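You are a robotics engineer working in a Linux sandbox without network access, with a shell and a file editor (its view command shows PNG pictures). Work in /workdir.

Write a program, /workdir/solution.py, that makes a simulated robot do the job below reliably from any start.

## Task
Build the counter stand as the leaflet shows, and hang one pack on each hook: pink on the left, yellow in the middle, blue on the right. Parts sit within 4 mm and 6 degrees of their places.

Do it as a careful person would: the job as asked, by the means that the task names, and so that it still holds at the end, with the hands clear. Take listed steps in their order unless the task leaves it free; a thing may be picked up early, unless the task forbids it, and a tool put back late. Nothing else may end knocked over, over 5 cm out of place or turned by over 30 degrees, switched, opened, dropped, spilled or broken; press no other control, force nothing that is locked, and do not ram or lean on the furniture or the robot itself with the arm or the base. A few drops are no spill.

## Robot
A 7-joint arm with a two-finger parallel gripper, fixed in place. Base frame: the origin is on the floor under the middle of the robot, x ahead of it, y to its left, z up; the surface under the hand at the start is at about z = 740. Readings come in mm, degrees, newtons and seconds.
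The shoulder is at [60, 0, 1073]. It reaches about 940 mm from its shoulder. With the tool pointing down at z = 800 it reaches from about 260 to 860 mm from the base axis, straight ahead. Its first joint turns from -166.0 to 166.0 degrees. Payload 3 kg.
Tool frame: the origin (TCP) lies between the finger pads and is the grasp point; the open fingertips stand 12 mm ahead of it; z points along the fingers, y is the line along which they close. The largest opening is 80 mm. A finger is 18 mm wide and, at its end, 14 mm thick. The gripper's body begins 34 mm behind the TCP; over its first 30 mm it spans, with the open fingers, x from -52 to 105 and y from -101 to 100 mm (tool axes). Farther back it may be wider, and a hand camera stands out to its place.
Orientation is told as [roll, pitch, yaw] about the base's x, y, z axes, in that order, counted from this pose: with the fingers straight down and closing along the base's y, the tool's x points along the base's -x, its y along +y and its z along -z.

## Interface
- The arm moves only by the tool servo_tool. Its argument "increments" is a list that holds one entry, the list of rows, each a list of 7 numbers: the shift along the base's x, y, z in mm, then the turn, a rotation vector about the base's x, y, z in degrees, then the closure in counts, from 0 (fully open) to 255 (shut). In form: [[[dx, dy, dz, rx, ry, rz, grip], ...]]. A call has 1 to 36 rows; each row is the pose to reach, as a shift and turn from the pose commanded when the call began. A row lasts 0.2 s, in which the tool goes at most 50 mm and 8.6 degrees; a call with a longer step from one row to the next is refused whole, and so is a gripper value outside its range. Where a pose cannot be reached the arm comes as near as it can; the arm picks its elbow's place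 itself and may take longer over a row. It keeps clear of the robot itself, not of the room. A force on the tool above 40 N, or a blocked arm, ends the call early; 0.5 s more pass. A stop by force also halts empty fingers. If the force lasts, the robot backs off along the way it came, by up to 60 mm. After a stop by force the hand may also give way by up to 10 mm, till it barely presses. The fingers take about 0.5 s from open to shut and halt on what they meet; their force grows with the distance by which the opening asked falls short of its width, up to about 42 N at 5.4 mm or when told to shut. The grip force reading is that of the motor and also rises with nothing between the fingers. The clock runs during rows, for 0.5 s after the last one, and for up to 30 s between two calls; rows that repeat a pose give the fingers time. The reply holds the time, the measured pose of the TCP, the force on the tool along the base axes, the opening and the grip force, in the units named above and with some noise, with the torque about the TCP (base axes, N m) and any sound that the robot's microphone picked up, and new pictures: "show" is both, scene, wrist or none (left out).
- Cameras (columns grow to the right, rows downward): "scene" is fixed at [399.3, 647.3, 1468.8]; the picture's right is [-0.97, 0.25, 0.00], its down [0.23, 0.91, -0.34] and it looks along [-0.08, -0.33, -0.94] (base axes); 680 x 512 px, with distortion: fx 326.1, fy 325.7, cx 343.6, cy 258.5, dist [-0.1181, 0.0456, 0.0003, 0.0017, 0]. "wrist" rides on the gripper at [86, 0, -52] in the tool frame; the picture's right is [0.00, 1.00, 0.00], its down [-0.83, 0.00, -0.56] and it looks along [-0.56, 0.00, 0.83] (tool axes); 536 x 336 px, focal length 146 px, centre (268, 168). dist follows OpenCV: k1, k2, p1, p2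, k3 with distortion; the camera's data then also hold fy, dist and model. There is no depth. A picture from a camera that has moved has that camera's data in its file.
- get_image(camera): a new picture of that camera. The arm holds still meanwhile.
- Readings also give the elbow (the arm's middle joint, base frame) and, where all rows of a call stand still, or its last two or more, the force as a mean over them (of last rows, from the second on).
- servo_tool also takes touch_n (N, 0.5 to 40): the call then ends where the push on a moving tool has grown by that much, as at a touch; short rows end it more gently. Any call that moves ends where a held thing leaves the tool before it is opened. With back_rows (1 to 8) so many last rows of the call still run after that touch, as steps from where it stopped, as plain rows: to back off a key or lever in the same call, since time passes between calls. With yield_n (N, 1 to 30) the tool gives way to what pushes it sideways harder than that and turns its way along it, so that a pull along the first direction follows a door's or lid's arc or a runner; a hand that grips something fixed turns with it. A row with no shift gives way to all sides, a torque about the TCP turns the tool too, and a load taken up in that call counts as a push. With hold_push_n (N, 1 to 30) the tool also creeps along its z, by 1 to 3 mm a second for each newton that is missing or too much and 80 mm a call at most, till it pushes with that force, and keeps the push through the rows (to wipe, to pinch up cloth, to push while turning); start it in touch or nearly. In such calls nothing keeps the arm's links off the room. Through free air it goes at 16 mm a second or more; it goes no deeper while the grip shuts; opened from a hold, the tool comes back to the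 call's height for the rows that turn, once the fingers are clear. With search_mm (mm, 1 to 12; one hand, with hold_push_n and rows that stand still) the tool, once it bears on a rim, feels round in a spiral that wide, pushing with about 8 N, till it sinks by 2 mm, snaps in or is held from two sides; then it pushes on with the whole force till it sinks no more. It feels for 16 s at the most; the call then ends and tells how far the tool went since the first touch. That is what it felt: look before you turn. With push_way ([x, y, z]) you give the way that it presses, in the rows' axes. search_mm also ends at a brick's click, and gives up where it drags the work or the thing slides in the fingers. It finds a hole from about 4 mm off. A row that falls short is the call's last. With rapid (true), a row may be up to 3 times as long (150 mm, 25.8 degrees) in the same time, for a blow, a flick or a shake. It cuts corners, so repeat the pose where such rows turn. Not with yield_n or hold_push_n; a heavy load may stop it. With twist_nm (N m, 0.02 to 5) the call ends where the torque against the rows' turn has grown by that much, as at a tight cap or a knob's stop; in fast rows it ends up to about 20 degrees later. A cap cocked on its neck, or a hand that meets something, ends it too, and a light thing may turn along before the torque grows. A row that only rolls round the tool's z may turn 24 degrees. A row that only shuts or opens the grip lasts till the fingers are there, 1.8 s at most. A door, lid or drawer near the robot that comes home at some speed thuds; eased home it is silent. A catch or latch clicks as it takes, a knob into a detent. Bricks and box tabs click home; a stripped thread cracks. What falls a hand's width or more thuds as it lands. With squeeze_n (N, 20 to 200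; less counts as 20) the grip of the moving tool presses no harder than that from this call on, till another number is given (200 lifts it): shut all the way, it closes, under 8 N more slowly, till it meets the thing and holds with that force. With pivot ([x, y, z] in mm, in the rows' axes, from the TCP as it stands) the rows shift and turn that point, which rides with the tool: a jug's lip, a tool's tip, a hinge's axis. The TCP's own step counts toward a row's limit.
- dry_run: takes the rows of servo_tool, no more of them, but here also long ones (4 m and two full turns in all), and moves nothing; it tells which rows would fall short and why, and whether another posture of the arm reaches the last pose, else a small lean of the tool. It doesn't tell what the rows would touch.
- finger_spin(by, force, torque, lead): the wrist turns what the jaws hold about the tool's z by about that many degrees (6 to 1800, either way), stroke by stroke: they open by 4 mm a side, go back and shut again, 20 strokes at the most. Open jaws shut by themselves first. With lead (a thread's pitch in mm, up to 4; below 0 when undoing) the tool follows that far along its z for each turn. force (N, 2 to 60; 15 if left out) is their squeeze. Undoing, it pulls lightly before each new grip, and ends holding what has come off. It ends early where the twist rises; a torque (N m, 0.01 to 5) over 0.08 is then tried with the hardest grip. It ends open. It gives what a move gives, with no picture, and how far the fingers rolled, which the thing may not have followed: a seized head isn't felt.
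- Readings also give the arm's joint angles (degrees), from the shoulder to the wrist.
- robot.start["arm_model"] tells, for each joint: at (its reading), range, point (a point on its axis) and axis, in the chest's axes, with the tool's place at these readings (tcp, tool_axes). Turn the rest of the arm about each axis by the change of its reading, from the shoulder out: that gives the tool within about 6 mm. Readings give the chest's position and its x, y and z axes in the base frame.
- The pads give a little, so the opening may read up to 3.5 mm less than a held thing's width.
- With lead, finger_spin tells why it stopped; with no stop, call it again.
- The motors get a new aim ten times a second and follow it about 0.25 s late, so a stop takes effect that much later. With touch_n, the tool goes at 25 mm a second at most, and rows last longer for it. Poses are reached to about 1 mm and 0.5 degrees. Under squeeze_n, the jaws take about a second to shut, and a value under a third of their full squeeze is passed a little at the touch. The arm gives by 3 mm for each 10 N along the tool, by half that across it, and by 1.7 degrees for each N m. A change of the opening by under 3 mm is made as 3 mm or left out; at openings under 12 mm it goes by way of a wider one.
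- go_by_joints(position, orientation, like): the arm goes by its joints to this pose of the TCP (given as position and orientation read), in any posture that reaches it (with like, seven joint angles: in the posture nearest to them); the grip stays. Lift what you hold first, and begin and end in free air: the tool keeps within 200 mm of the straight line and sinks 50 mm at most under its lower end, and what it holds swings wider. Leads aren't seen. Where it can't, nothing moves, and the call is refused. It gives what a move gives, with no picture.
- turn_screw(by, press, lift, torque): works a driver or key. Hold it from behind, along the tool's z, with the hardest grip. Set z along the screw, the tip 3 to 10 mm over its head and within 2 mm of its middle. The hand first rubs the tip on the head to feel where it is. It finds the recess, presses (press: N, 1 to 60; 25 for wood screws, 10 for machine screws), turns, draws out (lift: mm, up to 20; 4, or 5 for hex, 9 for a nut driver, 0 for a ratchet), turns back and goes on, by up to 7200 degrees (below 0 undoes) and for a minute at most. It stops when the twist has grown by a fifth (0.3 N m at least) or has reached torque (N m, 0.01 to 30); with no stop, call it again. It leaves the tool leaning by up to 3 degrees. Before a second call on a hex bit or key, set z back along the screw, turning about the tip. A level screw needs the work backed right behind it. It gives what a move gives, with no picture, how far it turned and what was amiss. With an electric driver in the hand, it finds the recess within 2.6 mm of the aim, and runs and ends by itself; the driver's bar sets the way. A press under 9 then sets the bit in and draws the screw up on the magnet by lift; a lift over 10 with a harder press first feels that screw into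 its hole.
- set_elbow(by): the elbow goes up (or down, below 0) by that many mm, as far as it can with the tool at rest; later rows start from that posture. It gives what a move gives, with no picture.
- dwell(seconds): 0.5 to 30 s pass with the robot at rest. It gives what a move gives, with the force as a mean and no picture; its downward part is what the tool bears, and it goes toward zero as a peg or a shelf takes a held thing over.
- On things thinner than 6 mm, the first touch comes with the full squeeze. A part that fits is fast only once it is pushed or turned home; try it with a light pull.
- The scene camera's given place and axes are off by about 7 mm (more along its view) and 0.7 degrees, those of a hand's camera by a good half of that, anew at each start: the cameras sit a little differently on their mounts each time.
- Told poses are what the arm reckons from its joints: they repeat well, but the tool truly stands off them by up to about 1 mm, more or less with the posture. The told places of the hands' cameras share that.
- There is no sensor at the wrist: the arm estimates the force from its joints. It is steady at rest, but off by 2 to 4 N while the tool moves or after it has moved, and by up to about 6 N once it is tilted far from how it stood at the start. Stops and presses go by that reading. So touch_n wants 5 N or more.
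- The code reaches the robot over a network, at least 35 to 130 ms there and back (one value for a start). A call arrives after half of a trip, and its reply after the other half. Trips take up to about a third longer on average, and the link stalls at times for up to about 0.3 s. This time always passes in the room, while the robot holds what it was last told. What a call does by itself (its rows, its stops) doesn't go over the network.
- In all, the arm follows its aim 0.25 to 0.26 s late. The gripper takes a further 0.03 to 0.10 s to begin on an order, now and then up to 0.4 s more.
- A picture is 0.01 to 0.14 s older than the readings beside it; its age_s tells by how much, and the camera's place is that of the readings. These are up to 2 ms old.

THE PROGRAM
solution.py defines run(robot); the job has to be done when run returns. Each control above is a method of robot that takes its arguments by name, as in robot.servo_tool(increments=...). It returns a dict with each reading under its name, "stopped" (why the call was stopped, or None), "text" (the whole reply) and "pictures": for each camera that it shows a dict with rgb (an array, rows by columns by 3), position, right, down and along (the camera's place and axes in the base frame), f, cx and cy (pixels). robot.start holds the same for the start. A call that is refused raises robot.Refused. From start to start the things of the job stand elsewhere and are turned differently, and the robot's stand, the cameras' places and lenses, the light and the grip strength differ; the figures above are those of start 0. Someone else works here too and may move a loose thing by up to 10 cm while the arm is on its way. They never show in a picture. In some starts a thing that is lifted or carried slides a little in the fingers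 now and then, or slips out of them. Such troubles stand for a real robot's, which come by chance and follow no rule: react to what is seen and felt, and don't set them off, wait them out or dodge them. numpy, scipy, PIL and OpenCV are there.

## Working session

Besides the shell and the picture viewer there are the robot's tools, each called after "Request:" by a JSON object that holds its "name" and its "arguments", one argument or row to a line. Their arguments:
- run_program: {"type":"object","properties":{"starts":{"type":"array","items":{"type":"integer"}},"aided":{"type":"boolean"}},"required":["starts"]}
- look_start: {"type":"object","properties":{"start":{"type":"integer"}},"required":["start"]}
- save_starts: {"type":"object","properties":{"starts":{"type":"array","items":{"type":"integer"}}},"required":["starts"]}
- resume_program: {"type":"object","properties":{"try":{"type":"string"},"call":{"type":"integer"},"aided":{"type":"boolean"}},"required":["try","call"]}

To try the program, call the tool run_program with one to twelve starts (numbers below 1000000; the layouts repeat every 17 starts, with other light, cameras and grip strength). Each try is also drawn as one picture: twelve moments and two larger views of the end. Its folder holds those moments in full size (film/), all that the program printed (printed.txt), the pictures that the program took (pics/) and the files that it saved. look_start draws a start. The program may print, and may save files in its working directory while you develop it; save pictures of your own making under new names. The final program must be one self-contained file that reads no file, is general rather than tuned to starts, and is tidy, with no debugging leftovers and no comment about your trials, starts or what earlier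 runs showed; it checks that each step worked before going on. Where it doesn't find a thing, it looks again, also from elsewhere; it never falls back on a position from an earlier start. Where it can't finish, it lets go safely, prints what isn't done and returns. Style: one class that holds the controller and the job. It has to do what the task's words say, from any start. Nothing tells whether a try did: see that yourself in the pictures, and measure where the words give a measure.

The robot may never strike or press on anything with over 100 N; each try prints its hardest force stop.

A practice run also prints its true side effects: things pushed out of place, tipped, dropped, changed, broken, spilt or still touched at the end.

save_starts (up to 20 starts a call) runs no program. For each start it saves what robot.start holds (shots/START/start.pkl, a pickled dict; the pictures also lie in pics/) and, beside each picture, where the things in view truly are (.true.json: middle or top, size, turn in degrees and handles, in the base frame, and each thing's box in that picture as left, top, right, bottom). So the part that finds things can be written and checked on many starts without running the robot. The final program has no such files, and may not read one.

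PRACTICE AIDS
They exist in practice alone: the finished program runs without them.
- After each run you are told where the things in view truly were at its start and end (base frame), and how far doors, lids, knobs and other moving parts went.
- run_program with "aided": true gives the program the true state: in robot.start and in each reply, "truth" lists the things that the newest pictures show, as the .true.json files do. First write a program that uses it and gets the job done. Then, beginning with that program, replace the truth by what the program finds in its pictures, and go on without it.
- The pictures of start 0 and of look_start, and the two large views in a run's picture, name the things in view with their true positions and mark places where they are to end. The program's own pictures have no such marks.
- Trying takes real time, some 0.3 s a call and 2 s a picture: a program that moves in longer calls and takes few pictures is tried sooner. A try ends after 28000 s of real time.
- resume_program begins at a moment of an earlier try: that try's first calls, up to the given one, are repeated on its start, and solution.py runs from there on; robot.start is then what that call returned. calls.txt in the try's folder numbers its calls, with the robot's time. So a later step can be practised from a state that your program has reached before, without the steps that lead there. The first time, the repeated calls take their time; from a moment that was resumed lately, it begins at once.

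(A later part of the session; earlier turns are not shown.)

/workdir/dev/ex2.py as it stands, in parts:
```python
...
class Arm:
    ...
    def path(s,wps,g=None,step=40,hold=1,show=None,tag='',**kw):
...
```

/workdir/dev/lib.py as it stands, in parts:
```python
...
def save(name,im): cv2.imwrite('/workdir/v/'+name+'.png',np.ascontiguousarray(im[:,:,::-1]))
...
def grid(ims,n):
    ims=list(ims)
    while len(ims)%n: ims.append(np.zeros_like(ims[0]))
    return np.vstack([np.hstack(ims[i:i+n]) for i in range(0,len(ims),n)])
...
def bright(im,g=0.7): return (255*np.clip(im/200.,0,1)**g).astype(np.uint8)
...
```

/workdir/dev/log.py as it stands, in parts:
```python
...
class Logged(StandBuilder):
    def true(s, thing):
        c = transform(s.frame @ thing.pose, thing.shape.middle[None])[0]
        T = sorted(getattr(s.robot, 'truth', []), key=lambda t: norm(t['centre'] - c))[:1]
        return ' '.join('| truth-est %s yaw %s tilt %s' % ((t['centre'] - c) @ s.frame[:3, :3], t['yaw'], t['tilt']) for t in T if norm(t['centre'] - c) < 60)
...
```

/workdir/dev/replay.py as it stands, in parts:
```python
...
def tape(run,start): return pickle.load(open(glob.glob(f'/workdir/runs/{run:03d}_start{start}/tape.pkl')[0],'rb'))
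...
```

```bash
cd /workdir; cat src/d_motion.py src/e_job.py
```

```text
    # ------------------------------------------------------------------ the arm's model

    def _chain(self, joints):
        """For rows of joint angles: the tool's pose, and each joint's point and axis."""
        arm = self.arm
        turns = Rotation.from_rotvec(((joints - arm.zero)[..., None] * arm.axes).reshape(-1, 3), degrees=True)
        links = np.tile(np.eye(4), (len(joints), 8, 1, 1))
        links[:, 0] = inv(self.frame)
        links[:, 1:, :3, :3] = turns.as_matrix().reshape(-1, 7, 3, 3)
        links[:, 1:, :3, 3] = arm.points - (links[:, 1:, :3, :3] @ arm.points[..., None])[..., 0]
        for i in range(1, 8):
            links[:, i] = links[:, i - 1] @ links[:, i]
        points, axes = ((links[:, :7, :3, :3] @ rows[..., None])[..., 0] for rows in (arm.points, arm.axes))
        return links[:, 7] @ arm.tool, points + links[:, :7, :3, 3], axes

    def _follow(self, paths, joints, free=np.ones(7)):
        """The joints, the arm's balls and its ease (below 0 it fails) as the tool follows each of many paths."""
        tool, points, axes = self._chain(joints)
        record = []
        for targets in paths.swapaxes(0, 1):
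            error = difference(tool, targets) * np.repeat([0.001, np.pi / 180], 3)
            effect = np.concatenate([np.cross(axes, tool[:, None, :3, 3] - points) / 1000, axes], 2) * free[:, None]
            step = effect @ np.linalg.solve(effect.swapaxes(1, 2) @ effect + 1e-5 * np.eye(6), error[..., None])
            joints = joints + np.clip(np.degrees(step[..., 0]), -25, 25)
            tool, points, axes = self._chain(joints)
            wrist, along = points[:, None, 4], tool[:, None, :3, 2]
            outwards = np.cross(along, axes[:, None, 5])
            balls = [wrist + FOREARM[:, :1] * axes[:, None, 5] + FOREARM[:, 1:2] * axes[:, None, 4],
                     wrist + WRIST[:, :1] * outwards + WRIST[:, 1:2] * along]
            ease = np.minimum(joints - self.arm.low, self.arm.high - joints) * EASE_PER_DEGREE
            ease = np.minimum(ease.min(1), 25 - 5 * norm(tool[:, :3, 3] - targets[:, :3, 3], axis=1))
            record.append((joints, np.concatenate(balls, 1), ease))
        return [np.stack(column, 1) for column in zip(*record)]

    def _posture(self, tools):
        """The joints that give these poses of the tool with the elbow at its highest."""
        places = self.frame @ tools @ DOWN
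        joints = np.tile(self.arm.zero * (0, 1, 0, 1, 0, 1, 0), (len(tools), 1))
        joints[:, 0] = np.degrees(np.arctan2(places[:, 1, 3], places[:, 0, 3] - self.arm.points[0, 0]))
        joints[:, 6] = joints[:, 0] - heading(places)
        starts = self._chain(joints)[0]
        legs = difference(starts, tools)
        paths = np.array([moved(start, np.outer(np.minimum(np.arange(1, 15) / 12, 1), leg))
                          for start, leg in zip(starts, legs)])
        joints = self._follow(paths, joints, np.array([1, 1, 0, 1, 1, 1, 1]))[0][:, -1]
        middle = (self.arm.low[6] + self.arm.high[6]) / 2
        joints[:, 6] = (joints[:, 6] - middle + 180) % 360 + middle - 180
        return joints

    def _clearance(self, paths, opening, bodies, joints=None, load=None):
        """The gap that the hand, the arm and a load keep to the bodies at each step of each path."""
        count = max(map(len, paths))
        paths = np.array([path[np.minimum(np.arange(count), len(path) - 1)] for path in paths])
        joints = self._posture(paths[:, 0]) if joints is None else np.tile(joints, (len(paths), 1))
        _, balls, ease = self._follow(paths, joints)
        hand = hand_solids(opening)
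        mounts = from_twist(np.pad(hand.mean(1), ((0, 0), (0, 3))))
        halves = np.ptp(hand, axis=1) / 2
        if load:
            mounts = np.vstack([mounts, self.grip @ from_twist(np.pad(load.shape.centres, ((0, 0), (0, 3))))])
            halves = np.vstack([halves, load.shape.halves])
        boxes = paths.reshape(-1, 1, 4, 4) @ mounts
        centres = np.concatenate([boxes[..., :3, 3], balls.reshape(len(boxes), -1, 3)], 1)
        radii = np.r_[norm(halves, axis=1), FOREARM[:, 2] + 4, WRIST[:, 2] + 2]
        gaps = np.full(centres.shape[:2], ROOMY)
        for body in bodies:
            local = transform(inv(body.pose), centres)
            step, part = np.nonzero(point_gaps(local - body.shape.middle, body.shape.size / 2) - radii < gaps)
            offsets = local[step, part, None] - body.shape.centres
            near = point_gaps(offsets, body.shape.halves) - radii[part, None]
            pair, solid = np.nonzero((near < ROOMY) & (part < len(mounts))[:, None])
            near[pair, solid] = box_gaps(offsets[pair, solid], body.pose[:3, :3].T @ boxes[step[pair], part[pair], :3, :3],
                                         halves[part[pair]], body.shape.halves[solid])
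            gaps[step, part] = np.minimum(gaps[step, part], near.min(1))
        return np.clip(gaps.min(1).reshape(ease.shape), -50, np.maximum(ease, -50))

    def _bodies(self, floor=0.0, without=None):
        """All that the arm has to keep clear of, above a floor."""
        to_stand = inv(self.frame)
        return [obstacle(np.eye(4), -330, 600, -900, 900, -100, floor),
                obstacle(to_stand @ pose(*self.arm.points[1]), -200, 110, -110, 110, -900, 100),
                obstacle(to_stand @ pose(*self.scene_camera), -45, 45, -45, 45, -25, 300),
                *(thing for thing in self.things if thing is not self.held and thing is not without)]

    def _routes(self, goal):
        """Ways through free air to a pose, as (length, knots, spin); a knot is a point and a share of the turn."""
        start = self.tool
        (ax, ay, az), (bx, by, bz) = start[:3, 3], goal[:3, 3]
        yaw = heading(goal @ inv(start))
        roll = self.reply["joint angles"][6] - self._posture(goal[None])[0, 6]
        spin = yaw + 360 * round((roll - yaw) / 360)
        routes = []
        heights = [max(az, bz) + rise for rise in (0, 35, 70, 120, 180, 240, 300, 360)]
        lanes = [(ax, bx), (-115, -115), (-165, -165), (-220, -220)]
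        for height, (near, far), plumb, shares in itertools.product(
                heights[:2] + [height for height in heights[2:] if height < 480], lanes, (500, 70, 10),
                [(0, 1), (1, 1), (0, 0)]):
            if height - min(az, bz) > plumb or plumb == 500:
                knots = np.array([(ax, ay, az, 0), (ax, ay, min(height, az + plumb), 0), (near, ay, height, shares[0]),
                                  (far, by, height, shares[1]), (bx, by, min(height, bz + plumb), 1), (bx, by, bz, 1)])
                routes.append((norm(np.diff(knots * (1, 1, 1, abs(spin)), axis=0), axis=1).sum(), knots, spin))
        return sorted(routes, key=lambda route: route[0])

    def _corners(self, goal, knots, spin):
        """The poses of a route, with enough of them to tell which way round the tool turns."""
        start, corners = self.tool, []
        rest = difference(start, pose(rz=-spin) @ goal)[3:]
        for a, b in zip(knots, knots[1:]):
            for *point, share in np.linspace(a, b, 2 + int(abs(spin * (b[3] - a[3])) / 60))[1:]:
                corners.append(pose(rz=spin * share) @ moved(start, np.r_[0, 0, 0, rest * share]))
                corners[-1][:3, 3] = point
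        return [start, *corners]

    def _plan(self, goal):
        """The poses of a short and roomy way to a goal, or None."""
        routes, best, least = self._routes(goal), None, np.inf
        while routes and routes[0][0] < least:
            batch, routes = routes[:24], routes[24:]
            corners = [self._corners(goal, knots, spin) for _, knots, spin in batch]
            paths = [interpolate(poses, 20, 7) for poses in corners]
            gaps = self._clearance(paths, max(self.opening, self.reply["opening"]), self._bodies(CLUTTER),
                                   self.reply["joint angles"], self.held)
            for (length, _, _), poses, path, gap in zip(batch, corners, paths, gaps):
                gap = gap[:len(path)]
                cost = length + 1.5 * ((ROOMY - gap) ** 2).sum()
                if gap.min() > min(gap[0], gap[-1], 6) - 2 and cost < least:
                    best, least = poses[1:], cost
        return best

    # ------------------------------------------------------------------ moving

    @staticmethod
    def _tool_in_robot(reply):
        return pose(*reply["position"], *reply["orientation"]) @ DOWN

    @property
    def tool(self):
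        return inv(self.frame) @ self._tool_in_robot(self.reply)

    def _servo(self, poses, **options):
        """Sends one call's rows, and keeps track of what is held."""
        steps = difference(self._tool_in_robot(self.reply), self.frame @ poses)
        closure = round(255 * (1 - self.opening / 80))
        self.reply = self.robot.servo_tool(increments=[[[*step, closure] for step in steps.tolist()]], **options)
        if self.held:
            self.held.pose = self.tool @ self.grip
            if self.reply["opening"] < 0.3 * self.held_width:
                lost, self.held = self.held, None
                self.things = [thing for thing in self.things if thing is not lost]
                self.last_seen[lost.name] = lost.pose[:3, 3]
                raise RuntimeError(f"the {lost.name} slipped out of the fingers")

    def _run(self, corners, stride=40, **options):
        """Moves the tool through poses, and tells whether it came to the last one unhindered."""
        rows = interpolate([self.tool, *corners], stride, 7.5, pause=True)
        rows = np.concatenate([rows[1:], rows[-1:]])
        while len(rows):
            turned = norm(difference(self.tool, rows[:36])[:, 3:], axis=1) > 165
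            count = turned.argmax() if turned.any() else len(turned)
            self._servo(rows[:count], **options)
            if self.reply["stopped"] or norm(self.tool[:3, 3] - rows[count - 1, :3, 3]) > 5:
                return False
            rows = rows[count:]
        return True

    def _feel(self, corners, stride=5):
        """Moves slowly, stops at a touch, and tells whether there was none."""
        return self._run(corners, stride, touch_n=8)

    def _set_opening(self, opening):
        self.opening = opening
        self._servo(np.array([self.tool] * 3))

    def _raise_elbow(self):
        elbow = self._chain(self._posture(self.tool[None]))[1][0, 3]
        if norm(transform(self.frame, elbow[None]) - self.reply["elbow"]) > 35:
            self.reply = self.robot.set_elbow(by=100)

    def _travel(self, goal):
        """Goes through free air to a pose."""
        corners = self._plan(goal)
        if corners is None:
            raise RuntimeError("there is no free way")
        if not self._run(corners, 30 if self.held else 42):
            raise RuntimeError("the arm was stopped on its way")
        self._raise_elbow()

    # ------------------------------------------------------------------ looking

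    def _photo(self):
        return self._view(self.robot.get_image(camera="wrist"))

    def _look_from(self, *stations):
        """Takes a picture from each pose that the hand can get to; a station is (x, y, z, pitch, yaw)."""
        views = []
        for x, y, z, pitch, yaw in stations:
            goal = pose(x, y, z, ry=pitch, rz=yaw) @ DOWN
            if self._clearance([goal[None]], self.opening, self._bodies(CLUTTER))[0, 0] > 12:
                self._travel(goal)
                views.append(self._photo())
        return views

    def _rebase(self, base, views):
        """Makes the base's measured pose the origin of the stand's frame."""
        self.frame, base.pose = self.frame @ base.pose, np.eye(4)
        for view in views:
            self._aim(view)
            view.colours = None

    def _survey(self):
        """Finds the base, calibrates the hand's camera on it, and finds the parts."""
        kind = KINDS["base"]
        views = [self._view(self.reply, "scene"), self._view(self.reply)]
        found = self._search("base", views, ((150, 950), (-800, 800)), [kind.rest], (8, 8, 0, 0, 0, 3), [])
        base = found[0]
        self.things = [base]
        self._rebase(base, [])
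        high = [(-170, -330, 345, 0, 0), (-150, -110, 345, 0, -40), (-130, 130, 345, 0, 40), (-150, 390, 345, 0, 0)]
        views = self._look_from(*(high if self.tool[1, 3] < 0 else high[::-1]))
        shades = []
        for view in views:
            pixels, seen = self._project(view, kind.marks[0][1])
            shades.extend(view.rgb[tuple(pixels[seen, ::-1].astype(int).T)])
        white = np.median(shades, 0) + 4
        self.white = (white / white[1]).astype(np.float32)
        spread = (10, 10, 1, 0.1, 0.1, 2)
        base.pose = self._climb(kind, base.pose, base.pose, (12, 12, 0, 0, 0, 2), views, self._layers(kind, views))[1]
        self._fit(base, views, base.pose, spread, (4, 3, 3, 2, 1.5, 1.5), calibrate=True)
        self.hand_rim = 7
        self._rebase(base, views)
        views += self._look_from((-60, 40, 120, 0, 80), (-10, 0, 150, -20, 30), (-90, 0, 130, 22, 0), (-60, -20, 120, 0, -80))
        self._fit(base, views, base.pose, spread, (4, 3, 2, 1.5, 1.5, 1), calibrate=True)
        self._rebase(base, views)
        views += self._look_from((-190, -230, 220, -10, -25), (-190, -410, 220, -10, 15))
        for name, count in COUNTS.items():
            kind = KINDS[name]
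            for _ in range(count):
                found = self._search(name, views, TABLE, [kind.rest], SPREADS.get(name, (3, 3, 1, 0, 0, 4)), self.things, count)
                found = [thing for thing in found if thing.score > 0.42]
                for thing in found:
                    thing.place, thing.shelved = None, False
                self.things += found
                count -= len(found)
                if not count or not found:
                    break

    def _refit(self, thing, views, spread, pivot=None):
        """Measures a thing anew, and tells how well the views show it there, up to 1."""
        pivot = thing.pose @ pose(*thing.shape.middle) if pivot is None else pivot
        match = self._fit(thing, views, pivot, spread, (5, 3, 2, 1.5, 1.5))
        others = [body for body in self.things if body is not thing]
        return (match + self._contrast(thing, views[-1:], self._layers(thing.kind, views[-1:], others))) / 2

    # ------------------------------------------------------------------ handling

    def _options(self, thing, goal, entry):
        """The best way to take a part so that there is room where it is taken and where it is put."""
        way = HANDLING[thing.name]
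        paths = [interpolate([*(goal @ step @ grasp for step in entry[:-1]), goal @ grasp, HOVER @ goal @ grasp], 20, 7)
                 for grasp in way.grasps]
        putting = self._clearance(paths, way.release, self._bodies(without=thing)).min(1)
        wrists = self._posture(goal @ way.grasps)[:, 6]
        best = None
        for roll, flip in itertools.product(way.rolls, (0, 180) if thing.kind.two_faced else (0,)):
            if best and abs(roll) / 2.5 + cramp(putting).min() > best.cost:
                break
            opening = way.opening + abs(roll) / 5
            tools = thing.pose @ pose(rz=flip) @ way.grasps @ pose(rx=roll)
            paths = np.stack([pose(z=height) @ tools for height in (0, 26, 52)], 1)
            taking = self._clearance(paths, opening, self._bodies(1.5, thing)).min(1)
            turns = np.abs(self._posture(tools)[:, 6] - wrists)
            costs = cramp(taking) + cramp(putting) + way.costs + abs(roll) / 2.5 + turns / 200
            k = costs.argmin()
            if not best or costs[k] < best.cost:
                best = Record(thing=thing, cost=costs[k], room=min(taking[k], putting[k]), flip=flip, roll=roll,
                              grasp=way.grasps[k], opening=opening)
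        return best

    def _loose(self, name):
        return [thing for thing in self.things if thing.name == name and thing.place is None]

    def _choose(self, place):
        """The loose part for a place; those for the right side come from the right, the rest from near by."""
        goal = self._goal(place)
        things = self._loose(place.name)
        things = [thing for thing in things if thing.shelved] or things
        options = [self._options(thing, goal, place.entry) for thing in things]
        if not options:
            raise RuntimeError(f"no {place.name} was found")
        side = -1 if goal[1, 3] < -20 and place.name == "hook" else 1
        return min(options, key=lambda option: option.cost + side * norm(option.thing.pose[:2, 3]) / 80)

    def _take(self, option):
        thing, way = option.thing, HANDLING[option.thing.name]
        thing.pose = thing.pose @ pose(rz=option.flip)
        grasp = option.grasp @ pose(rx=option.roll)
        self.opening = option.opening
        self._travel(HOVER @ thing.pose @ grasp)
        thing.views.append(self._photo())
        self._refit(thing, thing.views, (3, 3, 1, 0.5, 1, 2))
        tool = thing.pose @ grasp
        if not self._feel([pose(z=40) @ tool, tool]) and norm(self.tool[:3, 3] - tool[:3, 3]) > 3:
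            self._feel([HOVER @ self.tool])
            raise RuntimeError(f"the fingers met something on their way to the {thing.name}")
        self._set_opening(0)
        if not way.width * 0.4 < self.reply["opening"] < way.width + 2:
            self._set_opening(option.opening)
            self._feel([HOVER @ self.tool])
            raise RuntimeError(f"the fingers missed the {thing.name}")
        off = difference(np.eye(4), inv(self.tool) @ tool)
        self.held, self.held_width = thing, way.width
        self.grip = from_twist(off * (1, 0, 1, 0, 1, 0)) @ inv(option.grasp)
        if not self._run([HOVER @ self.tool], 8, touch_n=25):
            raise RuntimeError(f"the {thing.name} did not come free")

    def _gauge(self, view):
        """Measures how the part sits in the fingers."""
        score = self._refit(self.held, [view], (3, 0.3, 3, 0.3, 2, 0.3), self.tool)
        self.grip = inv(self.tool) @ self.held.pose
        return score

    def _put(self, place):
        thing, way = self.held, HANDLING[self.held.name]
        self._travel(self._goal(place) @ place.entry[0] @ inv(self.grip))
        for nudge in ((0, 0, 0), (0, 0, 0), (1.5, 0, 0), (-1.5, 0, 0), (0, 1.5, 0), (0, -1.5, 0)):
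            view = self._photo()
            self._gauge(view)
            if len(place.supports) == 1:
                support = place.supports[0].thing
                support.views = support.views[-1:] + [view]
                self._refit(support, support.views, (1, 1, 0.5, 0.3, 1, 0.5))
            goal = self._goal(place)
            path = [goal @ pose(*nudge) @ step @ inv(self.grip) for step in place.entry]
            done = 0
            while done < len(path) - 1 and (self._feel([path[done]]) or norm(self.tool[:3, 3] - path[done][:3, 3]) < 2.5):
                done += 1
            if done == len(path) - 1:
                self._feel(path[-1:])
                if thing.pose[2, 3] - goal[2, 3] < 3.5:
                    break
            self._run(path[:max(done, 1)][::-1], 8)
        else:
            raise RuntimeError(f"the {thing.name} did not go into its place")
        self.held = None
        self._set_opening(way.release)
        self._feel([HOVER @ self.tool], 8)
        thing.pose, thing.views = goal, [self._photo()]
        thing.place, place.thing = place, thing
        self._refit(thing, thing.views, (2, 2, 1, 0.5, 2, 1))

    # ------------------------------------------------------------------ the job

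    @staticmethod
    def _places():
        """The leaflet's steps in their order; a place's spot is given in the frame of what bears it."""
        def place(name, spot, *supports):
            places.append(Record(name=name, spot=np.array([spot], float), supports=supports, thing=None,
                                 entry=HANDLING[name].entry))
            return places[-1]

        places = []
        posts = [place("upright", (0, side * POST_Y, SOCKET_FLOOR)) for side in SIDES]
        place("strip", (CHANNEL_X, 0, CHANNEL_FLOOR))
        for floor in CRADLE_FLOORS:
            bar = place("bar", (CRADLE_X, 0, floor), *posts)
            hooks = {colour: place("hook", (0, NOTCHES[colour], NOTCH_FLOOR), bar) for colour in ("blue", "pink", "yellow")}
            for colour, hook in hooks.items():
                place(colour, (PACK_X, 0, ARM_TOP), hook)
        place("header", (0, 0, SLOT_FLOOR - HEADER_TAB), *posts)
        return places

    @staticmethod
    def _goal(place):
        """The pose in which a part belongs, by the measured poses of what bears it."""
        bearers = [support.thing.pose for support in place.supports] or [np.eye(4)]
        points = transform(np.array(bearers), place.spot)[:, 0]
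        if len(bearers) == 2:
            dx, dy, _ = points[0] - points[1]
            return pose(*points.mean(0), rz=np.degrees(np.arctan2(-dx, dy)))
        return pose(*points[0]) @ pose(z=-HOLE[1] if place.name in NOTCHES else 0)

    def _measure_posts(self, place):
        views = self._look_from((-90, 70, 280, -8, 0), (-90, -70, 280, -8, 0))
        for post in place.supports:
            post.thing.views = views
            post.thing.pose = self._goal(post)
            self._refit(post.thing, views, (0.4, 0.4, 0.5, 0.5, 0.5, 0.7), post.thing.pose @ pose(z=15))

    def _fetch_hemmed_bar(self):
        """Sets a bar down on the base if the uprights would later stand in the way of taking it."""
        goal = pose(CRADLE_X, 0, SOCKET_FLOOR + CRADLE_FLOORS[1])
        posts = [Record(name="post", shape=KINDS["upright"].shape, pose=pose(0, side * POST_Y, SOCKET_FLOOR)) for side in SIDES]
        bars = self._loose("bar")
        before = [self._options(bar, goal, SET_DOWN).cost for bar in bars]
        self.things += posts
        after = [self._options(bar, goal, SET_DOWN).cost for bar in bars]
        del self.things[-2:]
        behind = [20 * (bar.pose[0, 3] > 0) for bar in bars]
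        hindrance = np.subtract(after, before) + behind
        if bars and hindrance.max() > 2:
            bar = bars[hindrance.argmax()]
            shelf = Record(name="bar", spot=np.array([(-52, 0, 12.6)]), supports=(), entry=SET_DOWN)
            self._take(self._options(bar, self._goal(shelf), shelf.entry))
            self._put(shelf)
            bar.place, bar.shelved = None, True

    def build(self):
        self._survey()
        self._fetch_hemmed_bar()
        for place in self._places():
            if len(place.supports) == 2:
                self._measure_posts(place)
            self._take(self._choose(place))
            self._put(place)
        self._look_from((-130, 0, 330, -10, 0))


def run(robot):
    StandBuilder(robot).build()
```

```bash
cd /workdir/dev; cat mk.py log.py replay.py fake.py lib.py
```

```text
"""mk.py [dev]: concatenates the pieces into solution.py"""
import sys,glob
def source():
    order=['a_geometry','b_parts','b2_robot','b3_handling','c_vision','d_motion','e_job']
    return ''.join(open(f'/workdir/src/{n}.py').read() for n in order)
if __name__=='__main__':
    s=source()
    for a in sys.argv[1:]: s+='\n'+open(f'/workdir/dev/{a}.py').read()
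    open('/workdir/solution.py','w').write(s); print(len(s.split('\n')),'lines')
# ---- development wrapper
import pickle, time, traceback
np.set_printoptions(precision=1, suppress=True, linewidth=200)
LOG = []
def show(T): return np.r_[T[:3, 3], Rotation.from_matrix(T[:3, :3]).as_euler('xyz', degrees=True)]
def note(*a):
    LOG.append(' '.join(str(x) for x in a))
USUAL = ('clock', 'position', 'orientation', 'ft_force', 'ft_torque', 'opening', 'finger_force', 'joint angles', 'elbow', 'chest position', 'chest axes', 'mean force', "joints allow a turn about the tool's z of", 'stops so far')
class Tape:
    def __init__(s, robot):
        s.robot, s.start, s.Refused, s.tape, s.b, s.pics = robot, robot.start, robot.Refused, [], None, 0
        s.keep('start', {}, robot.start)
    def keep(s, name, k, r):
        r = dict(r)
        if r.get('pictures'):
            r['pictures'] = {c: dict(p, rgb=cv2.imencode('.png', np.asarray(p['rgb']))[1].tobytes()) for c, p in r['pictures'].items()}
        s.tape.append((name, k, r))
    def __getattr__(s, name):
        def call(**k):
            r = getattr(s.robot, name)(**k); s.keep(name, k, r); n = len(s.tape) - 1
            if name == 'get_image':
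                s.truth = r.get('truth', []); note('  #%d photo' % n); return r
            extra = [l[:150] for l in r['text'].split('\n') if l.split(':')[0] not in USUAL]
            T = inv(s.b.frame) @ s.b._tool_in_robot(r) @ DOWN
            note('  #%d %.0fs' % (n, r['clock']), name if name != 'servo_tool' else ('feel' if 'touch_n' in k else 'move'), show(T), 'F', r['ft_force'], 'op', r['opening'], 'q3 %.0f q4 %.0f q6 %.0f' % tuple(np.array(r['joint angles'])[[2, 3, 5]]), *extra)
            return r
        return call
class Logged(StandBuilder):
    def true(s, thing):
        c = transform(s.frame @ thing.pose, thing.shape.middle[None])[0]
        T = sorted(getattr(s.robot, 'truth', []), key=lambda t: norm(t['centre'] - c))[:1]
        return ' '.join('| truth-est %s yaw %s tilt %s' % ((t['centre'] - c) @ s.frame[:3, :3], t['yaw'], t['tilt']) for t in T if norm(t['centre'] - c) < 60)
    def _survey(s):
        t = time.process_time(); super()._survey()
        note('SURVEY frame', show(s.frame), 'eye', difference(np.eye(4), s.eye), 'white', s.white.round(2).tolist(), 'cpu %.0f' % (time.process_time() - t))
        for th in s.things[1:]: note('   ', th.name, '%.2f' % th.score, show(th.pose))
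    def _refit(s, thing, views, *a, **k):
        before = thing.pose; r = super()._refit(thing, views, *a, **k)
        note('    fit', thing.name, 'held' if thing is s.held else '', '%.2f' % r, show(thing.pose), 'moved', difference(before, thing.pose), s.true(thing)); return r
    def _search(s, name, *a, **k):
        f = super()._search(name, *a, **k)
        if s.hand_rim < 10 and s.things[1:] and hasattr(s, 'surveyed'): note('    search', name, [('%.2f' % t.score, show(t.pose).round().tolist()) for t in f])
        return f
    def _take(s, o):
        s.surveyed = True
        note('TAKE', o.thing.name, show(o.thing.pose), 'grasp', show(o.grasp @ DOWN), 'roll', o.roll, 'flip', o.flip, 'room %.1f' % o.room); return super()._take(o)
    def _put(s, place):
        note('PUT', place.name, show(s._goal(place))); return super()._put(place)
def run(robot):
    tape = Tape(robot); b = Logged(tape); tape.b = b; t = time.time()
    try: b.build()
    except Exception:
        note(traceback.format_exc()); print(traceback.format_exc()[-300:])
        try: tape.get_image(camera='wrist'); tape.get_image(camera='scene')
        except Exception: pass
    note('real %.0f cpu %.0f' % (time.time() - t, time.process_time())); print(LOG[-1], 'calls', len(tape.tape))
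    open('log.txt', 'w').write('\n'.join(LOG) + '\n'); pickle.dump(tape.tape, open('tape.pkl', 'wb'))
"""Replays a tape offline: replies are given in order; stops when the calls differ in kind."""
import sys,time,pickle,glob; sys.path.insert(0,'/workdir/dev')
from mk import source
import lib
exec(source())
np.set_printoptions(precision=1,suppress=True,linewidth=190)
def show(T): return np.r_[T[:3,3],Rotation.from_matrix(T[:3,:3]).as_euler('xyz',degrees=True)]
class End(Exception): pass
def unpack(r):
    r=dict(r)
    if r.get('pictures'): r['pictures']={c:dict(p,rgb=cv2.imdecode(np.frombuffer(p['rgb'],np.uint8),1)) for c,p in r['pictures'].items()}
    return r
def tape(run,start): return pickle.load(open(glob.glob(f'/workdir/runs/{run:03d}_start{start}/tape.pkl')[0],'rb'))
class Replay:
    Refused=KeyError
    def __init__(s,t,stop=10**9): s.t,s.n,s.stop=t,0,stop; s.start=unpack(t[0][2])
    def __getattr__(s,name):
        def call(**k):
            if s.n+1>=min(len(s.t),s.stop+1) or s.t[s.n+1][0]!=name: raise End(s.n)
            s.n+=1; return unpack(s.t[s.n][2])
        return call
def upto(run,start,stop,cls=None):
    r=Replay(tape(run,start),stop); b=(cls or StandBuilder)(r)
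    try: b.build()
    except End as e: pass
    return b
def view_at(b,n):
    """the wrist view of call n, in b's frame"""
    t=b.robot.t; keep=b.reply
    b.reply=next(t[k][2] for k in range(n,-1,-1) if 'position' in t[k][2])
    v=b._view(unpack(t[n][2])); b.reply=keep; return v
def draw(b,v,things=None,k=2,flip=True):
    im=np.ascontiguousarray(lib.big(lib.bright(v.rgb),k))
    things=b.things if things is None else things
    for th in things:
        idx,px,nr=b._outline(th,v,[o for o in things if o is not th])
        for p in px: cv2.circle(im,tuple(np.round((p+0.5)*k-0.5).astype(int).tolist()),1,(255,0,0) if th.name not in('bar','pink') else (0,0,255),-1)
    return np.ascontiguousarray(im[::-1,::-1]) if flip and v.on_hand else im
"""kinematic stand-in for the robot, vision stubbed by the survey's findings"""
import sys,time,pickle,os; sys.path.insert(0,'/workdir/dev')
from lib import survey,SURV
from mk import source
exec(source())
np.set_printoptions(precision=1,suppress=True,linewidth=170)
def show(T): return np.r_[T[:3,3],Rotation.from_matrix(T[:3,:3]).as_euler('xyz',degrees=True)]
class Fake:
    def __init__(s,i):
        s.d=survey(i); s.start=s.d['L'][0]; s.r=dict(s.start); s.rows=0; s.calls=0; s.pics=0; s.elb=0; s.minclear=20; s.maxq3=0
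    def _set(s,q,T):
        b=s.b; P=b._chain(q[None])[1][0,3]; R=b.frame@T@DOWN
        s.r=dict(s.r); s.r.update({'joint angles':q.tolist(),'position':R[:3,3].tolist(),'orientation':Rotation.from_matrix(R[:3,:3]).as_euler('xyz',degrees=True).tolist(),'elbow':transform(b.frame,P[None])[0].tolist(),'stopped':None})
        return s.r
    def servo_tool(s,increments,**k):
        b=s.b; rows=np.array(increments[0]); s.rows+=len(rows)+2.5; s.calls+=1
        st=np.diff(np.vstack([np.zeros(7),rows]),axis=0); assert len(rows)<=36 and norm(st[:,:3],axis=1).max()<50 and norm(st[:,3:6],axis=1).max()<14,st
        T=inv(b.frame)@moved(b._tool_in_robot(s.r),rows[:,:6]); path=interpolate([b.tool,*T],15,4)
        q,_,f=b._follow(path[None],np.array([s.r['joint angles']]))
        if f.min()<0: print('   FAULT',q[0,f[0].argmin()])
        o=80*(1-rows[-1,6]/255)
        s.maxq3=max(s.maxq3,abs(q[0,:,2]).max())
        if b.held: o=b.held_width
        elif o==0: o=s.width
        s.r['opening']=o
        return s._set(q[0,-1],T[-1])
    def set_elbow(s,by):
        s.elb+=1; s.calls+=1; s.rows+=7; return s._set(s.b._posture(s.b.tool[None])[0],s.b.tool)
    def get_image(s,camera): s.pics+=1; return s.start
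def truth(i):
    th=[]
    def add(n,p): th.append(Record(name=n,kind=KINDS[n],shape=KINDS[n].shape,pose=p,views=[],place=None,shelved=False,score=1))
    add('base',np.eye(4))
    for y in (-250,-330): add('upright',pose(65,y,8))
    for k in range(6): add('hook',pose(-10.5,-225-40*k,39.5,ry=-2))
    for x,cs in ((-189,('blue','pink','yellow')),(-131,('yellow','blue','pink'))):
        for k,c in enumerate(cs): add(c,pose(x,-240-80*k,8))
    for n,p in pickle.load(open('/workdir/dev/loose.pkl','rb'))[i]: add(n,p)
    return th
class B(StandBuilder):
    verbose=False
    def _survey(s):
        d=s.robot.d; s.frame=pose(*d['O'],rz=d['yaw']); s.things=truth(s.i)
        s._look_from((-170, -330, 345, 0, 0), (-150, -110, 345, 0, -40), (-130, 130, 345, 0, 40), (-150, 390, 345, 0, 0),(-60, 40, 120, 0, 80), (-10, 0, 150, -20, 30), (-90, 0, 130, 22, 0), (-60, -20, 120, 0, -80),(-190, -230, 220, -10, -25), (-190, -410, 220, -10, 15))
        s.log=['views %d'%s.robot.pics]
    def _photo(s): s.robot.pics+=1
    def _refit(s,*a,**k): return 1
    def _take(s,o):
        name=o.thing.name; s.robot.width=HANDLING[name].width
        a=show(o.grasp@DOWN); s.log.append('%s%s%s%s:%.0f'%(name[:2],'/%d'%round(a[4]) if abs(a[4])>1 and name!='upright' else '','r%d'%o.roll if o.roll else '','o%d'%abs(a[1]) if name=='bar' and abs(a[1])>1 else '',o.room))
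        if s.verbose: print(name,show(o.thing.pose),a,o.room,o.roll,o.flip)
        super()._take(o)
    def _plan(s,goal):
        c=super()._plan(goal)
        if c is None: print('   NO WAY',show(s.tool@DOWN),show(goal@DOWN),s.held and s.held.name,np.array(s.reply['joint angles']),s._posture(goal[None])); return c
        g=s._clearance([interpolate([s.tool,*c],8,3)],max(s.opening,s.reply['opening']),s._bodies(CLUTTER),s.reply['joint angles'],s.held)[0]
        if s.verbose: print('    ',[tuple(p[:3,3].round().astype(int).tolist()) for p in c],g.min().round(1),g[0].round(),g[-1].round())
        if g.min()<min(g[0],g[-1],8)-1: s.log.append('!%.0f'%g.min())
        return c
if __name__=='__main__':
    for i in [int(a) for a in sys.argv[1:]] or SURV:
        r=Fake(i); b=B(r); r.b=b; b.i=i; b.verbose=len(sys.argv)==2; t=time.time()
        try: b.build()
        except RuntimeError as e: print('ERR',e)
        print(i,' '.join(getattr(b,'log',[])),'| rows %.0fs calls %d pics %d elbow %d q3 %.0f cpu %.0f'%(r.rows*.2,r.calls,r.pics,r.elb,r.maxq3,time.time()-t))
import pickle, json, cv2, numpy as np
def load_start(i): return pickle.load(open(f'/workdir/shots/{i}/start.pkl','rb'))
def load_pic(path):
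    c=json.load(open(path.replace('.png','.json')))
    c={k:(np.array(v,float) if isinstance(v,list) else v) for k,v in c.items()}
    c['rgb']=cv2.imread(path)[:,:,::-1].copy()
    return c
def K(c): return np.array([[c['f'],0,c['cx']],[0,c.get('fy',c['f']),c['cy']],[0,0,1.]])
def Rc(c): return np.array([c['right'],c['down'],c['along']],float)
def proj(c,P):
    P=np.asarray(P,float); q=(P-c['position'])@Rc(c).T
    x=q[...,0]/q[...,2]; y=q[...,1]/q[...,2]
    if 'dist' in c:
        k1,k2,p1,p2,k3=c['dist']; r2=x*x+y*y; g=1+k1*r2+k2*r2*r2+k3*r2**3
        x,y=x*g+2*p1*x*y+p2*(r2+2*x*x), y*g+p1*(r2+2*y*y)+2*p2*x*y
    return np.stack([c['f']*x+c['cx'],c.get('fy',c['f'])*y+c['cy']],-1)
def ray(c,uv):
    uv=np.asarray(uv,float).reshape(-1,1,2)
    n=cv2.undistortPoints(uv,K(c),np.array(c.get('dist',np.zeros(5)),float)).reshape(-1,2)
    d=np.c_[n,np.ones(len(n))]@Rc(c)
    return d/np.linalg.norm(d,axis=1,keepdims=True)
def onz(c,uv,z):
    d=ray(c,uv); return c['position']+d*((z-c['position'][2])/d[:,2])[:,None]
def onplane(c,uv,axis,v):
    d=ray(c,uv); return c['position']+d*((v-c['position'][axis])/d[:,axis])[:,None]
def tri(obs):
    A=np.zeros((3,3));b=np.zeros(3)
    for c,uv in obs:
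        d=ray(c,uv)[0];M=np.eye(3)-np.outer(d,d);A+=M;b+=M@c['position']
    return np.linalg.solve(A,b)
def ortho(c,o,ex,ey,w,h,s=1.0,interp=cv2.INTER_CUBIC):
    u,v=np.meshgrid(np.arange(int(w*s))/s,np.arange(int(h*s))/s)
    P=np.asarray(o,float)+u[...,None]*np.asarray(ex,float)+v[...,None]*np.asarray(ey,float)
    uv=proj(c,P).astype(np.float32)
    return cv2.remap(c['rgb'],uv[...,0],uv[...,1],interp)
def save(name,im): cv2.imwrite('/workdir/v/'+name+'.png',np.ascontiguousarray(im[:,:,::-1]))
def big(im,k): return cv2.resize(im,None,fx=k,fy=k,interpolation=cv2.INTER_CUBIC)
def grid(ims,n):
    ims=list(ims)
    while len(ims)%n: ims.append(np.zeros_like(ims[0]))
    return np.vstack([np.hstack(ims[i:i+n]) for i in range(0,len(ims),n)])
def shot(run,n):
    import glob
    d=glob.glob(f'/workdir/runs/{run:03d}_*')[0]
    return pickle.load(open(f'{d}/shot{n:03d}.pkl','rb'))
def W(run,n): return shot(run,n)['pictures']['wrist']
def bright(im,g=0.7): return (255*np.clip(im/200.,0,1)**g).astype(np.uint8)
def lab(im,t):
    im=np.ascontiguousarray(im); cv2.putText(im,str(t),(5,22),0,0.8,(255,255,0),2); return im
def crop(c,x,y,w,h,k,flip=True):
    im=c['rgb'][::-1,::-1] if flip else c['rgb']
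    im=np.pad(im,((200,200),(200,200),(0,0)))
    return big(bright(im[y+200:y+h+200,x+200:x+w+200]),k)
def survey(i):
    import glob
    return pickle.load(open(glob.glob(f'/workdir/runs/*_start{i}/survey.pkl')[0],'rb'))
SURV=[0,1,2,3,4,5,6,7,8,9,10,12,13,14,15,16]
```

View /workdir/start0/pics/000_scene.png

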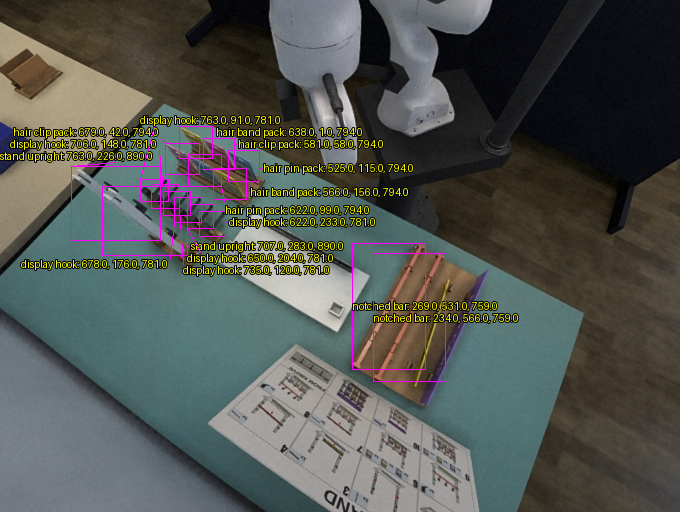

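```bash
cd /workdir; ls runs; ls runs/013_start6; tail -12 runs/013_start6/log.txt | cut -c1-220; ls v | tail -20; head -c 1500 runs/013_start6/printed.txt
```

```text
002_start14
003_start4
004_start4
005_start4
006_start4
007_start4
008_start1
008_start18
009_start0
009_start1
009_start2
009_start3
009_start4
009_start5
009_start6
009_start7
009_start8
010_start10
010_start12
010_start13
010_start14
010_start15
010_start16
010_start9
012_start0
012_start4
012_start9
013_start1
013_start10
013_start11
013_start12
013_start13
013_start14
013_start2
013_start3
013_start5
013_start6
013_start7
013_start8
calls.txt
film
film.png
log.txt
pics
printed.txt
solution.py
tape.pkl
    if not self._run(corners, 30 if self.held else 42):
           ~~~~~~~~~^^^^^^^^^^^^^^^^^^^^^^^^^^^^^^^^^^
  File "solution.py", line 806, in _run
    self._servo(rows[:count], **options)
    ~~~~~~~~~~~^^^^^^^^^^^^^^^^^^^^^^^^^
  File "solution.py", line 797, in _servo
    raise RuntimeError(f"the {lost.name} slipped out of the fingers")
RuntimeError: the upright slipped out of the fingers

  #44 photo
  #45 photo
real 145 cpu 18
a.png
b.png
c.png
m0.png
m1.png
m2.png
s0.png
^^^^^^^^^^^^
  File "solution.py", line 806, in _run
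    self._servo(rows[:count], **options)
    ~~~~~~~~~~~^^^^^^^^^^^^^^^^^^^^^^^^^
  File "solution.py", line 797, in _servo
    raise RuntimeError(f"the {lost.name} slipped out of the fingers")
RuntimeError: the upright slipped out of the fingers

real 145 cpu 18 calls 46
```

```bash
cd /workdir/dev; cat > /tmp/s.py <<'E'
import sys; sys.path.insert(0,'/workdir/dev')
import pickle,glob,cv2,numpy as np,lib
ims=[]
for s in (1,5,6,8,13,14):
    t=pickle.load(open(f'/workdir/runs/013_start{s}/tape.pkl','rb'))
    w=[r for n,k,r in t if r.get('pictures') and 'wrist' in r['pictures']][-1]
    im=cv2.imdecode(np.frombuffer(w['pictures']['wrist']['rgb'],np.uint8),1)
    ims.append(lib.lab(lib.bright(im)[::-1,::-1],s))
lib.save('a',lib.grid(ims,3))
E
python3 /tmp/s.py; for s in 1 5 6 8 13; do grep -B3 -m1 'left the tool' ../runs/013_start$s/log.txt | cut -c1-200; echo; done
```

```text
  #24 53s move [  64.2 -251.8  272.     0.2  -25.4    1.9] F [-1.4, 0.9, 0.4] op 20.0 q3 -22 q4 114 q6 31
  #25 55s feel [  64.9 -251.3  324.7    0.2  -25.4    1.9] F [-0.8, -0.8, -2.7] op 20.0 q3 -24 q4 112 q6 37
PUT upright [  0.  140.   14.3   0.    0.    0. ]
  #26 58s move [  47.5 -150.7  360.8    0.1  -25.4    1.2] F [-0.6, -1.2, -0.5] op 0.0 q3 -20 q4 122 q6 35 heard: thud stopped in row 7: the held thing left the tool; the commanded pose is now the mea

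    fit yellow  0.61 [-130.8 -240.9    5.6   -0.     0.3   -0. ] moved [ 0.2 -0.  -0.7 -0.   0.1  0.2] | truth-est [0.2 0.  1.8] yaw -45.0 tilt 0
  #158 335s feel [-129.8 -261.3   98.2   -0.3   -0.2  -90. ] F [0.8, 0.0, -0.5] op 17.8 q3 -21 q4 134 q6 28
  #159 337s move [-129.8 -261.3   98.2   -0.3   -0.2  -90. ] F [0.8, 0.0, -0.4] op 1.9 q3 -21 q4 134 q6 28
  #160 339s feel [-130.3 -261.3  147.4   -0.3   -0.2  -90.1] F [1.1, -0.8, -1.0] op 0.0 q3 -24 q4 134 q6 34 stopped in row 7: the held thing left the tool; the commanded pose is now the measured one

  #41 89s move [  65.6 -330.2  272.5    0.1  -25.    -0. ] F [0.6, 2.2, 0.9] op 20.0 q3 -21 q4 89 q6 45
  #42 92s feel [  65.8 -330.4  324.5   -0.   -25.    -0. ] F [0.8, 1.3, 0.7] op 20.0 q3 -22 q4 86 q6 50
PUT upright [  0.  140.   14.3   0.    0.    0. ]
  #43 95s move [ 32.6 -95.7 360.   -0.6 -25.1   0.1] F [0.2, 0.8, 1.6] op 0.0 q3 -18 q4 122 q6 35 heard: thud stopped in row 12: the held thing left the tool; the commanded pose is now the measured on

    fit hook  0.72 [ -10.8 -344.8   38.9   -0.    -2.2   -0.1] moved [ 0.2  0.3  0.3 -0.1 -0.1 -0.3] | truth-est [ 0.2 -0.7  1. ] yaw -45.0 tilt 2
  #102 216s feel [ -10.9 -345.1   52.9   -2.3  -15.8   90.6] F [0.2, 0.4, 2.1] op 31.3 q3 -0 q4 97 q6 50
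  #103 217s move [ -10.7 -345.1   53.    -2.3  -15.8   90.6] F [0.6, 1.2, 2.4] op 15.1 q3 -0 q4 97 q6 50
  #104 220s feel [ -11.2 -344.9  105.3   -2.2  -15.8   90.6] F [0.3, 0.3, -0.5] op 0.0 q3 -2 q4 98 q6 54 stopped in row 8: the held thing left the tool; the commanded pose is now the measured one

  #40 80s move [  64.7 -250.3  274.3   -0.   -25.    -0. ] F [1.4, -0.6, -0.2] op 19.8 q3 4 q4 99 q6 34
  #41 83s feel [  65.  -249.9  326.1   -0.   -24.9   -0. ] F [1.0, -0.5, -2.0] op 19.8 q3 4 q4 96 q6 40
PUT upright [  0.  140.   14.3   0.    0.    0. ]
  #42 86s move [ 27.  -24.1 361.5   0.4 -24.9  -0.3] F [-0.2, 0.3, 1.1] op 0.0 q3 10 q4 120 q6 34 stopped in row 12: the held thing left the tool; the commanded pose is now the measured one
```

View /workdir/v/a.png

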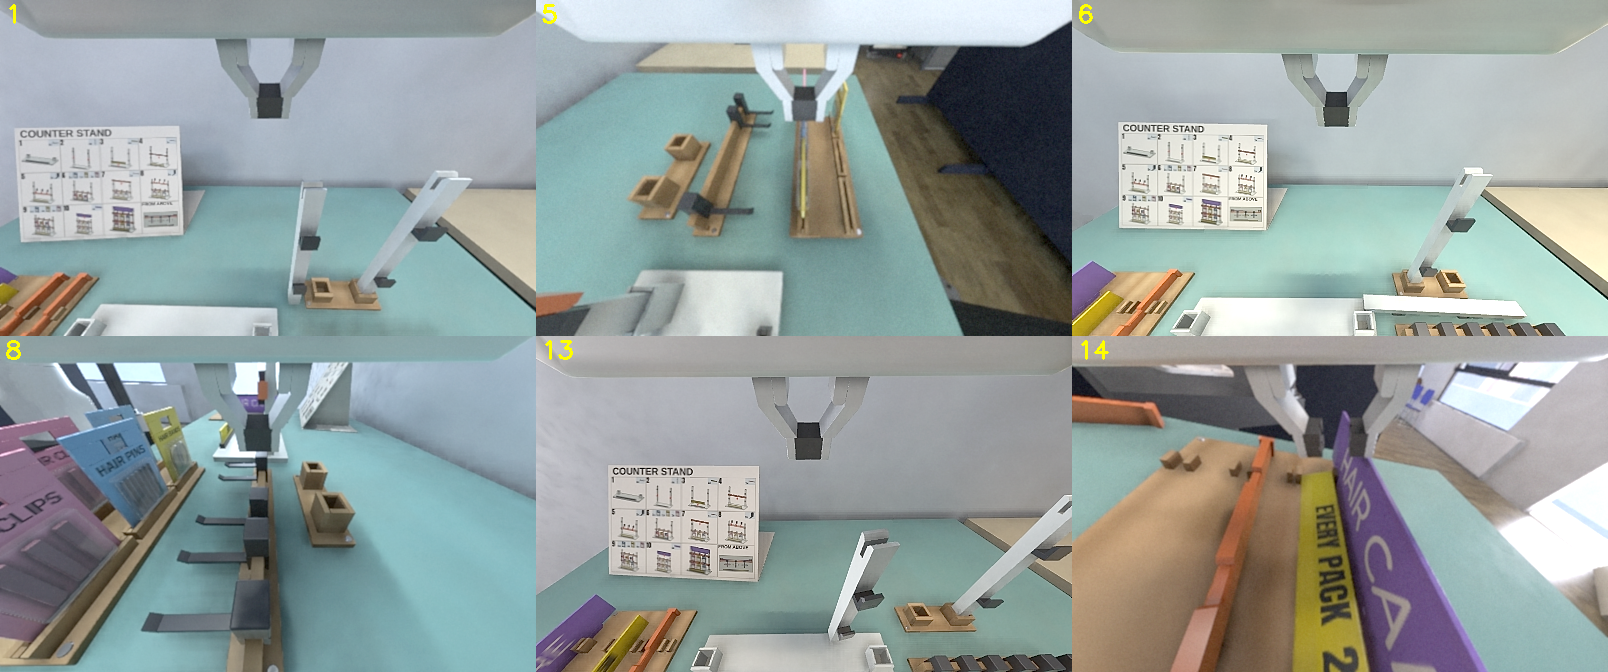

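```bash
cd /workdir; python3 - <<'E'
import json,glob,collections,pickle
c=collections.Counter()
for f in glob.glob('shots/*/pics/*.true.json'):
    d=json.load(open(f))
    for t in (d if isinstance(d,list) else d.get('things',d)): c[t['name'] if isinstance(t,dict) else t]+=1
print(c)
d=json.load(open(sorted(glob.glob('shots/0/pics/*scene.true.json'))[0])); print(json.dumps(d)[:600])
t=pickle.load(open('runs/013_start6/tape.pkl','rb'))
print([ (k,v) for k,v in t[-2][2].items() if k=='truth'][0][1][:3])
E
grep -h '^TAKE' runs/01[23]*/log.txt | awk '{print $2, $NF}' | sort -k1,1 -k2,2n | awk '{a[$1]=a[$1]" "$2} END{for(k in a) print k, substr(a[k],1,70)}'
grep -h 'fit ' runs/01[23]*/log.txt | awk '{n=$2; s=$3; if($3=="held"){n=n"-held"; s=$4}; print n, s}' | sort -k1,1 -k2,2n | awk '{a[$1]=a[$1]" "$2} END{for(k in a) print k, substr(a[k],1,50)}'
```

```text
Counter({'display hook': 444, 'stand upright': 148, 'notched bar': 148, 'hair clip pack': 148, 'hair band pack': 148, 'hair pin pack': 148})
{"time_s": 0.0, "things": [{"name": "stand upright", "centre": [707.0, 283.0, 890.0], "size": [20.0, 29.0, 285.0], "yaw": -45.0, "tilt": 0, "foot_top_z": [748.0, 1033.0], "box": [102, 186, 187, 255]}, {"name": "stand upright", "centre": [763.0, 226.0, 890.0], "size": [20.0, 29.0, 285.0], "yaw": -45.0, "tilt": 0, "foot_top_z": [748.0, 1033.0], "box": [71, 166, 160, 240]}, {"name": "notched bar", "centre": [269.0, 531.0, 759.0], "size": [314.0, 16.0, 22.0], "yaw": 45.0, "tilt": 0, "foot_top_z": [748.0, 770.0], "box": [352, 243, 425, 369]}, {"name": "display hook", "centre": [622.0, 233.0, 781.0]
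[{'name': 'stand upright', 'centre': [741.0, 176.0, 891.0], 'size': [20.0, 29.0, 285.0], 'yaw': -45.0, 'tilt': 1, 'foot_top_z': [748.0, 1033.0]}, {'name': 'stand upright', 'centre': [746.0, 126.0, 755.0], 'size': [20.0, 29.0, 285.0], 'yaw': -137.0, 'tilt': 90, 'foot_top_z': [739.0, 770.0]}, {'name': 'notched bar', 'centre': [292.0, 436.0, 759.0], 'size': [314.0, 16.0, 22.0], 'yaw': 44.0, 'tilt': 0, 'foot_top_z': [748.0, 770.0]}]
strip  -3.4 -3.0 6.4 6.5 6.5 6.7 7.1 7.5 7.6 8.0 10.8
hook  5.6 5.7 5.9 6.0 6.1 6.2 6.3 6.8 7.1 7.4 7.6 7.7 7.7 7.7 7.7 7.7 7.7 7
yellow  1.5 1.7 1.7 1.7 1.8 1.8 1.8 1.8 1.8 1.9 1.9 1.9 2.0 2.0 2.0
upright  11.9 12.2 12.5 12.7 12.7 12.8 13.0 13.0 13.3 13.4 13.6 13.7 13.7 13.8
pink  1.1 1.3 1.5 1.6 1.6 1.7 1.7 1.7 1.8 1.8 1.9 1.9 1.9 2.0 2.0
header  17.7 18.1 20.0 20.0 20.0 20.0 20.0
blue  1.2 1.3 1.4 1.6 1.7 1.7 1.8 1.9 1.9 1.9 1.9 1.9 1.9 2.0 2.1
bar  3.2 3.4 6.5 6.9 7.1 7.3 7.3 7.5 7.9 8.2 8.4 8.6 8.6 9.3 9.7 10.0 10.3
strip-held  0.74 0.80 0.85 0.87 0.88 0.88 0.90 0.90 0.91 0.91
upright-held  0.60 0.61 0.62 0.63 0.63 0.63 0.63 0.64 0.64 0.65
strip  0.29 0.66 0.75 0.77 0.79 0.79 0.79 0.80 0.81 0.83
hook  0.62 0.62 0.63 0.65 0.65 0.66 0.66 0.66 0.66 0.67
yellow  0.41 0.42 0.44 0.45 0.45 0.46 0.46 0.47 0.47 0.49
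upright  0.48 0.48 0.52 0.52 0.53 0.54 0.54 0.54 0.56 0.57
pink-held  0.62 0.62 0.62 0.62 0.62 0.63 0.64 0.64 0.65 0.65
pink  0.50 0.52 0.54 0.55 0.59 0.61 0.61 0.62 0.63 0.64
blue-held  0.45 0.45 0.48 0.49 0.52 0.53 0.54 0.55 0.56 0.56
header-held  0.44 0.45 0.53 0.57 0.67 0.70 0.77
bar-held  0.73 0.78 0.79 0.82 0.83 0.83 0.83 0.83 0.84 0.84
yellow-held  0.42 0.48 0.49 0.51 0.52 0.52 0.52 0.53 0.53 0.54
hook-held  0.49 0.54 0.58 0.59 0.65 0.65 0.66 0.66 0.66 0.66
header  0.28 0.70 0.73 0.74 0.80 0.81 0.82 0.83 0.83 0.84
blue  0.39 0.40 0.43 0.45 0.47 0.48 0.48 0.48 0.48 0.49
bar  0.42 0.50 0.52 0.54 0.55 0.56 0.57 0.58 0.58 0.58
```

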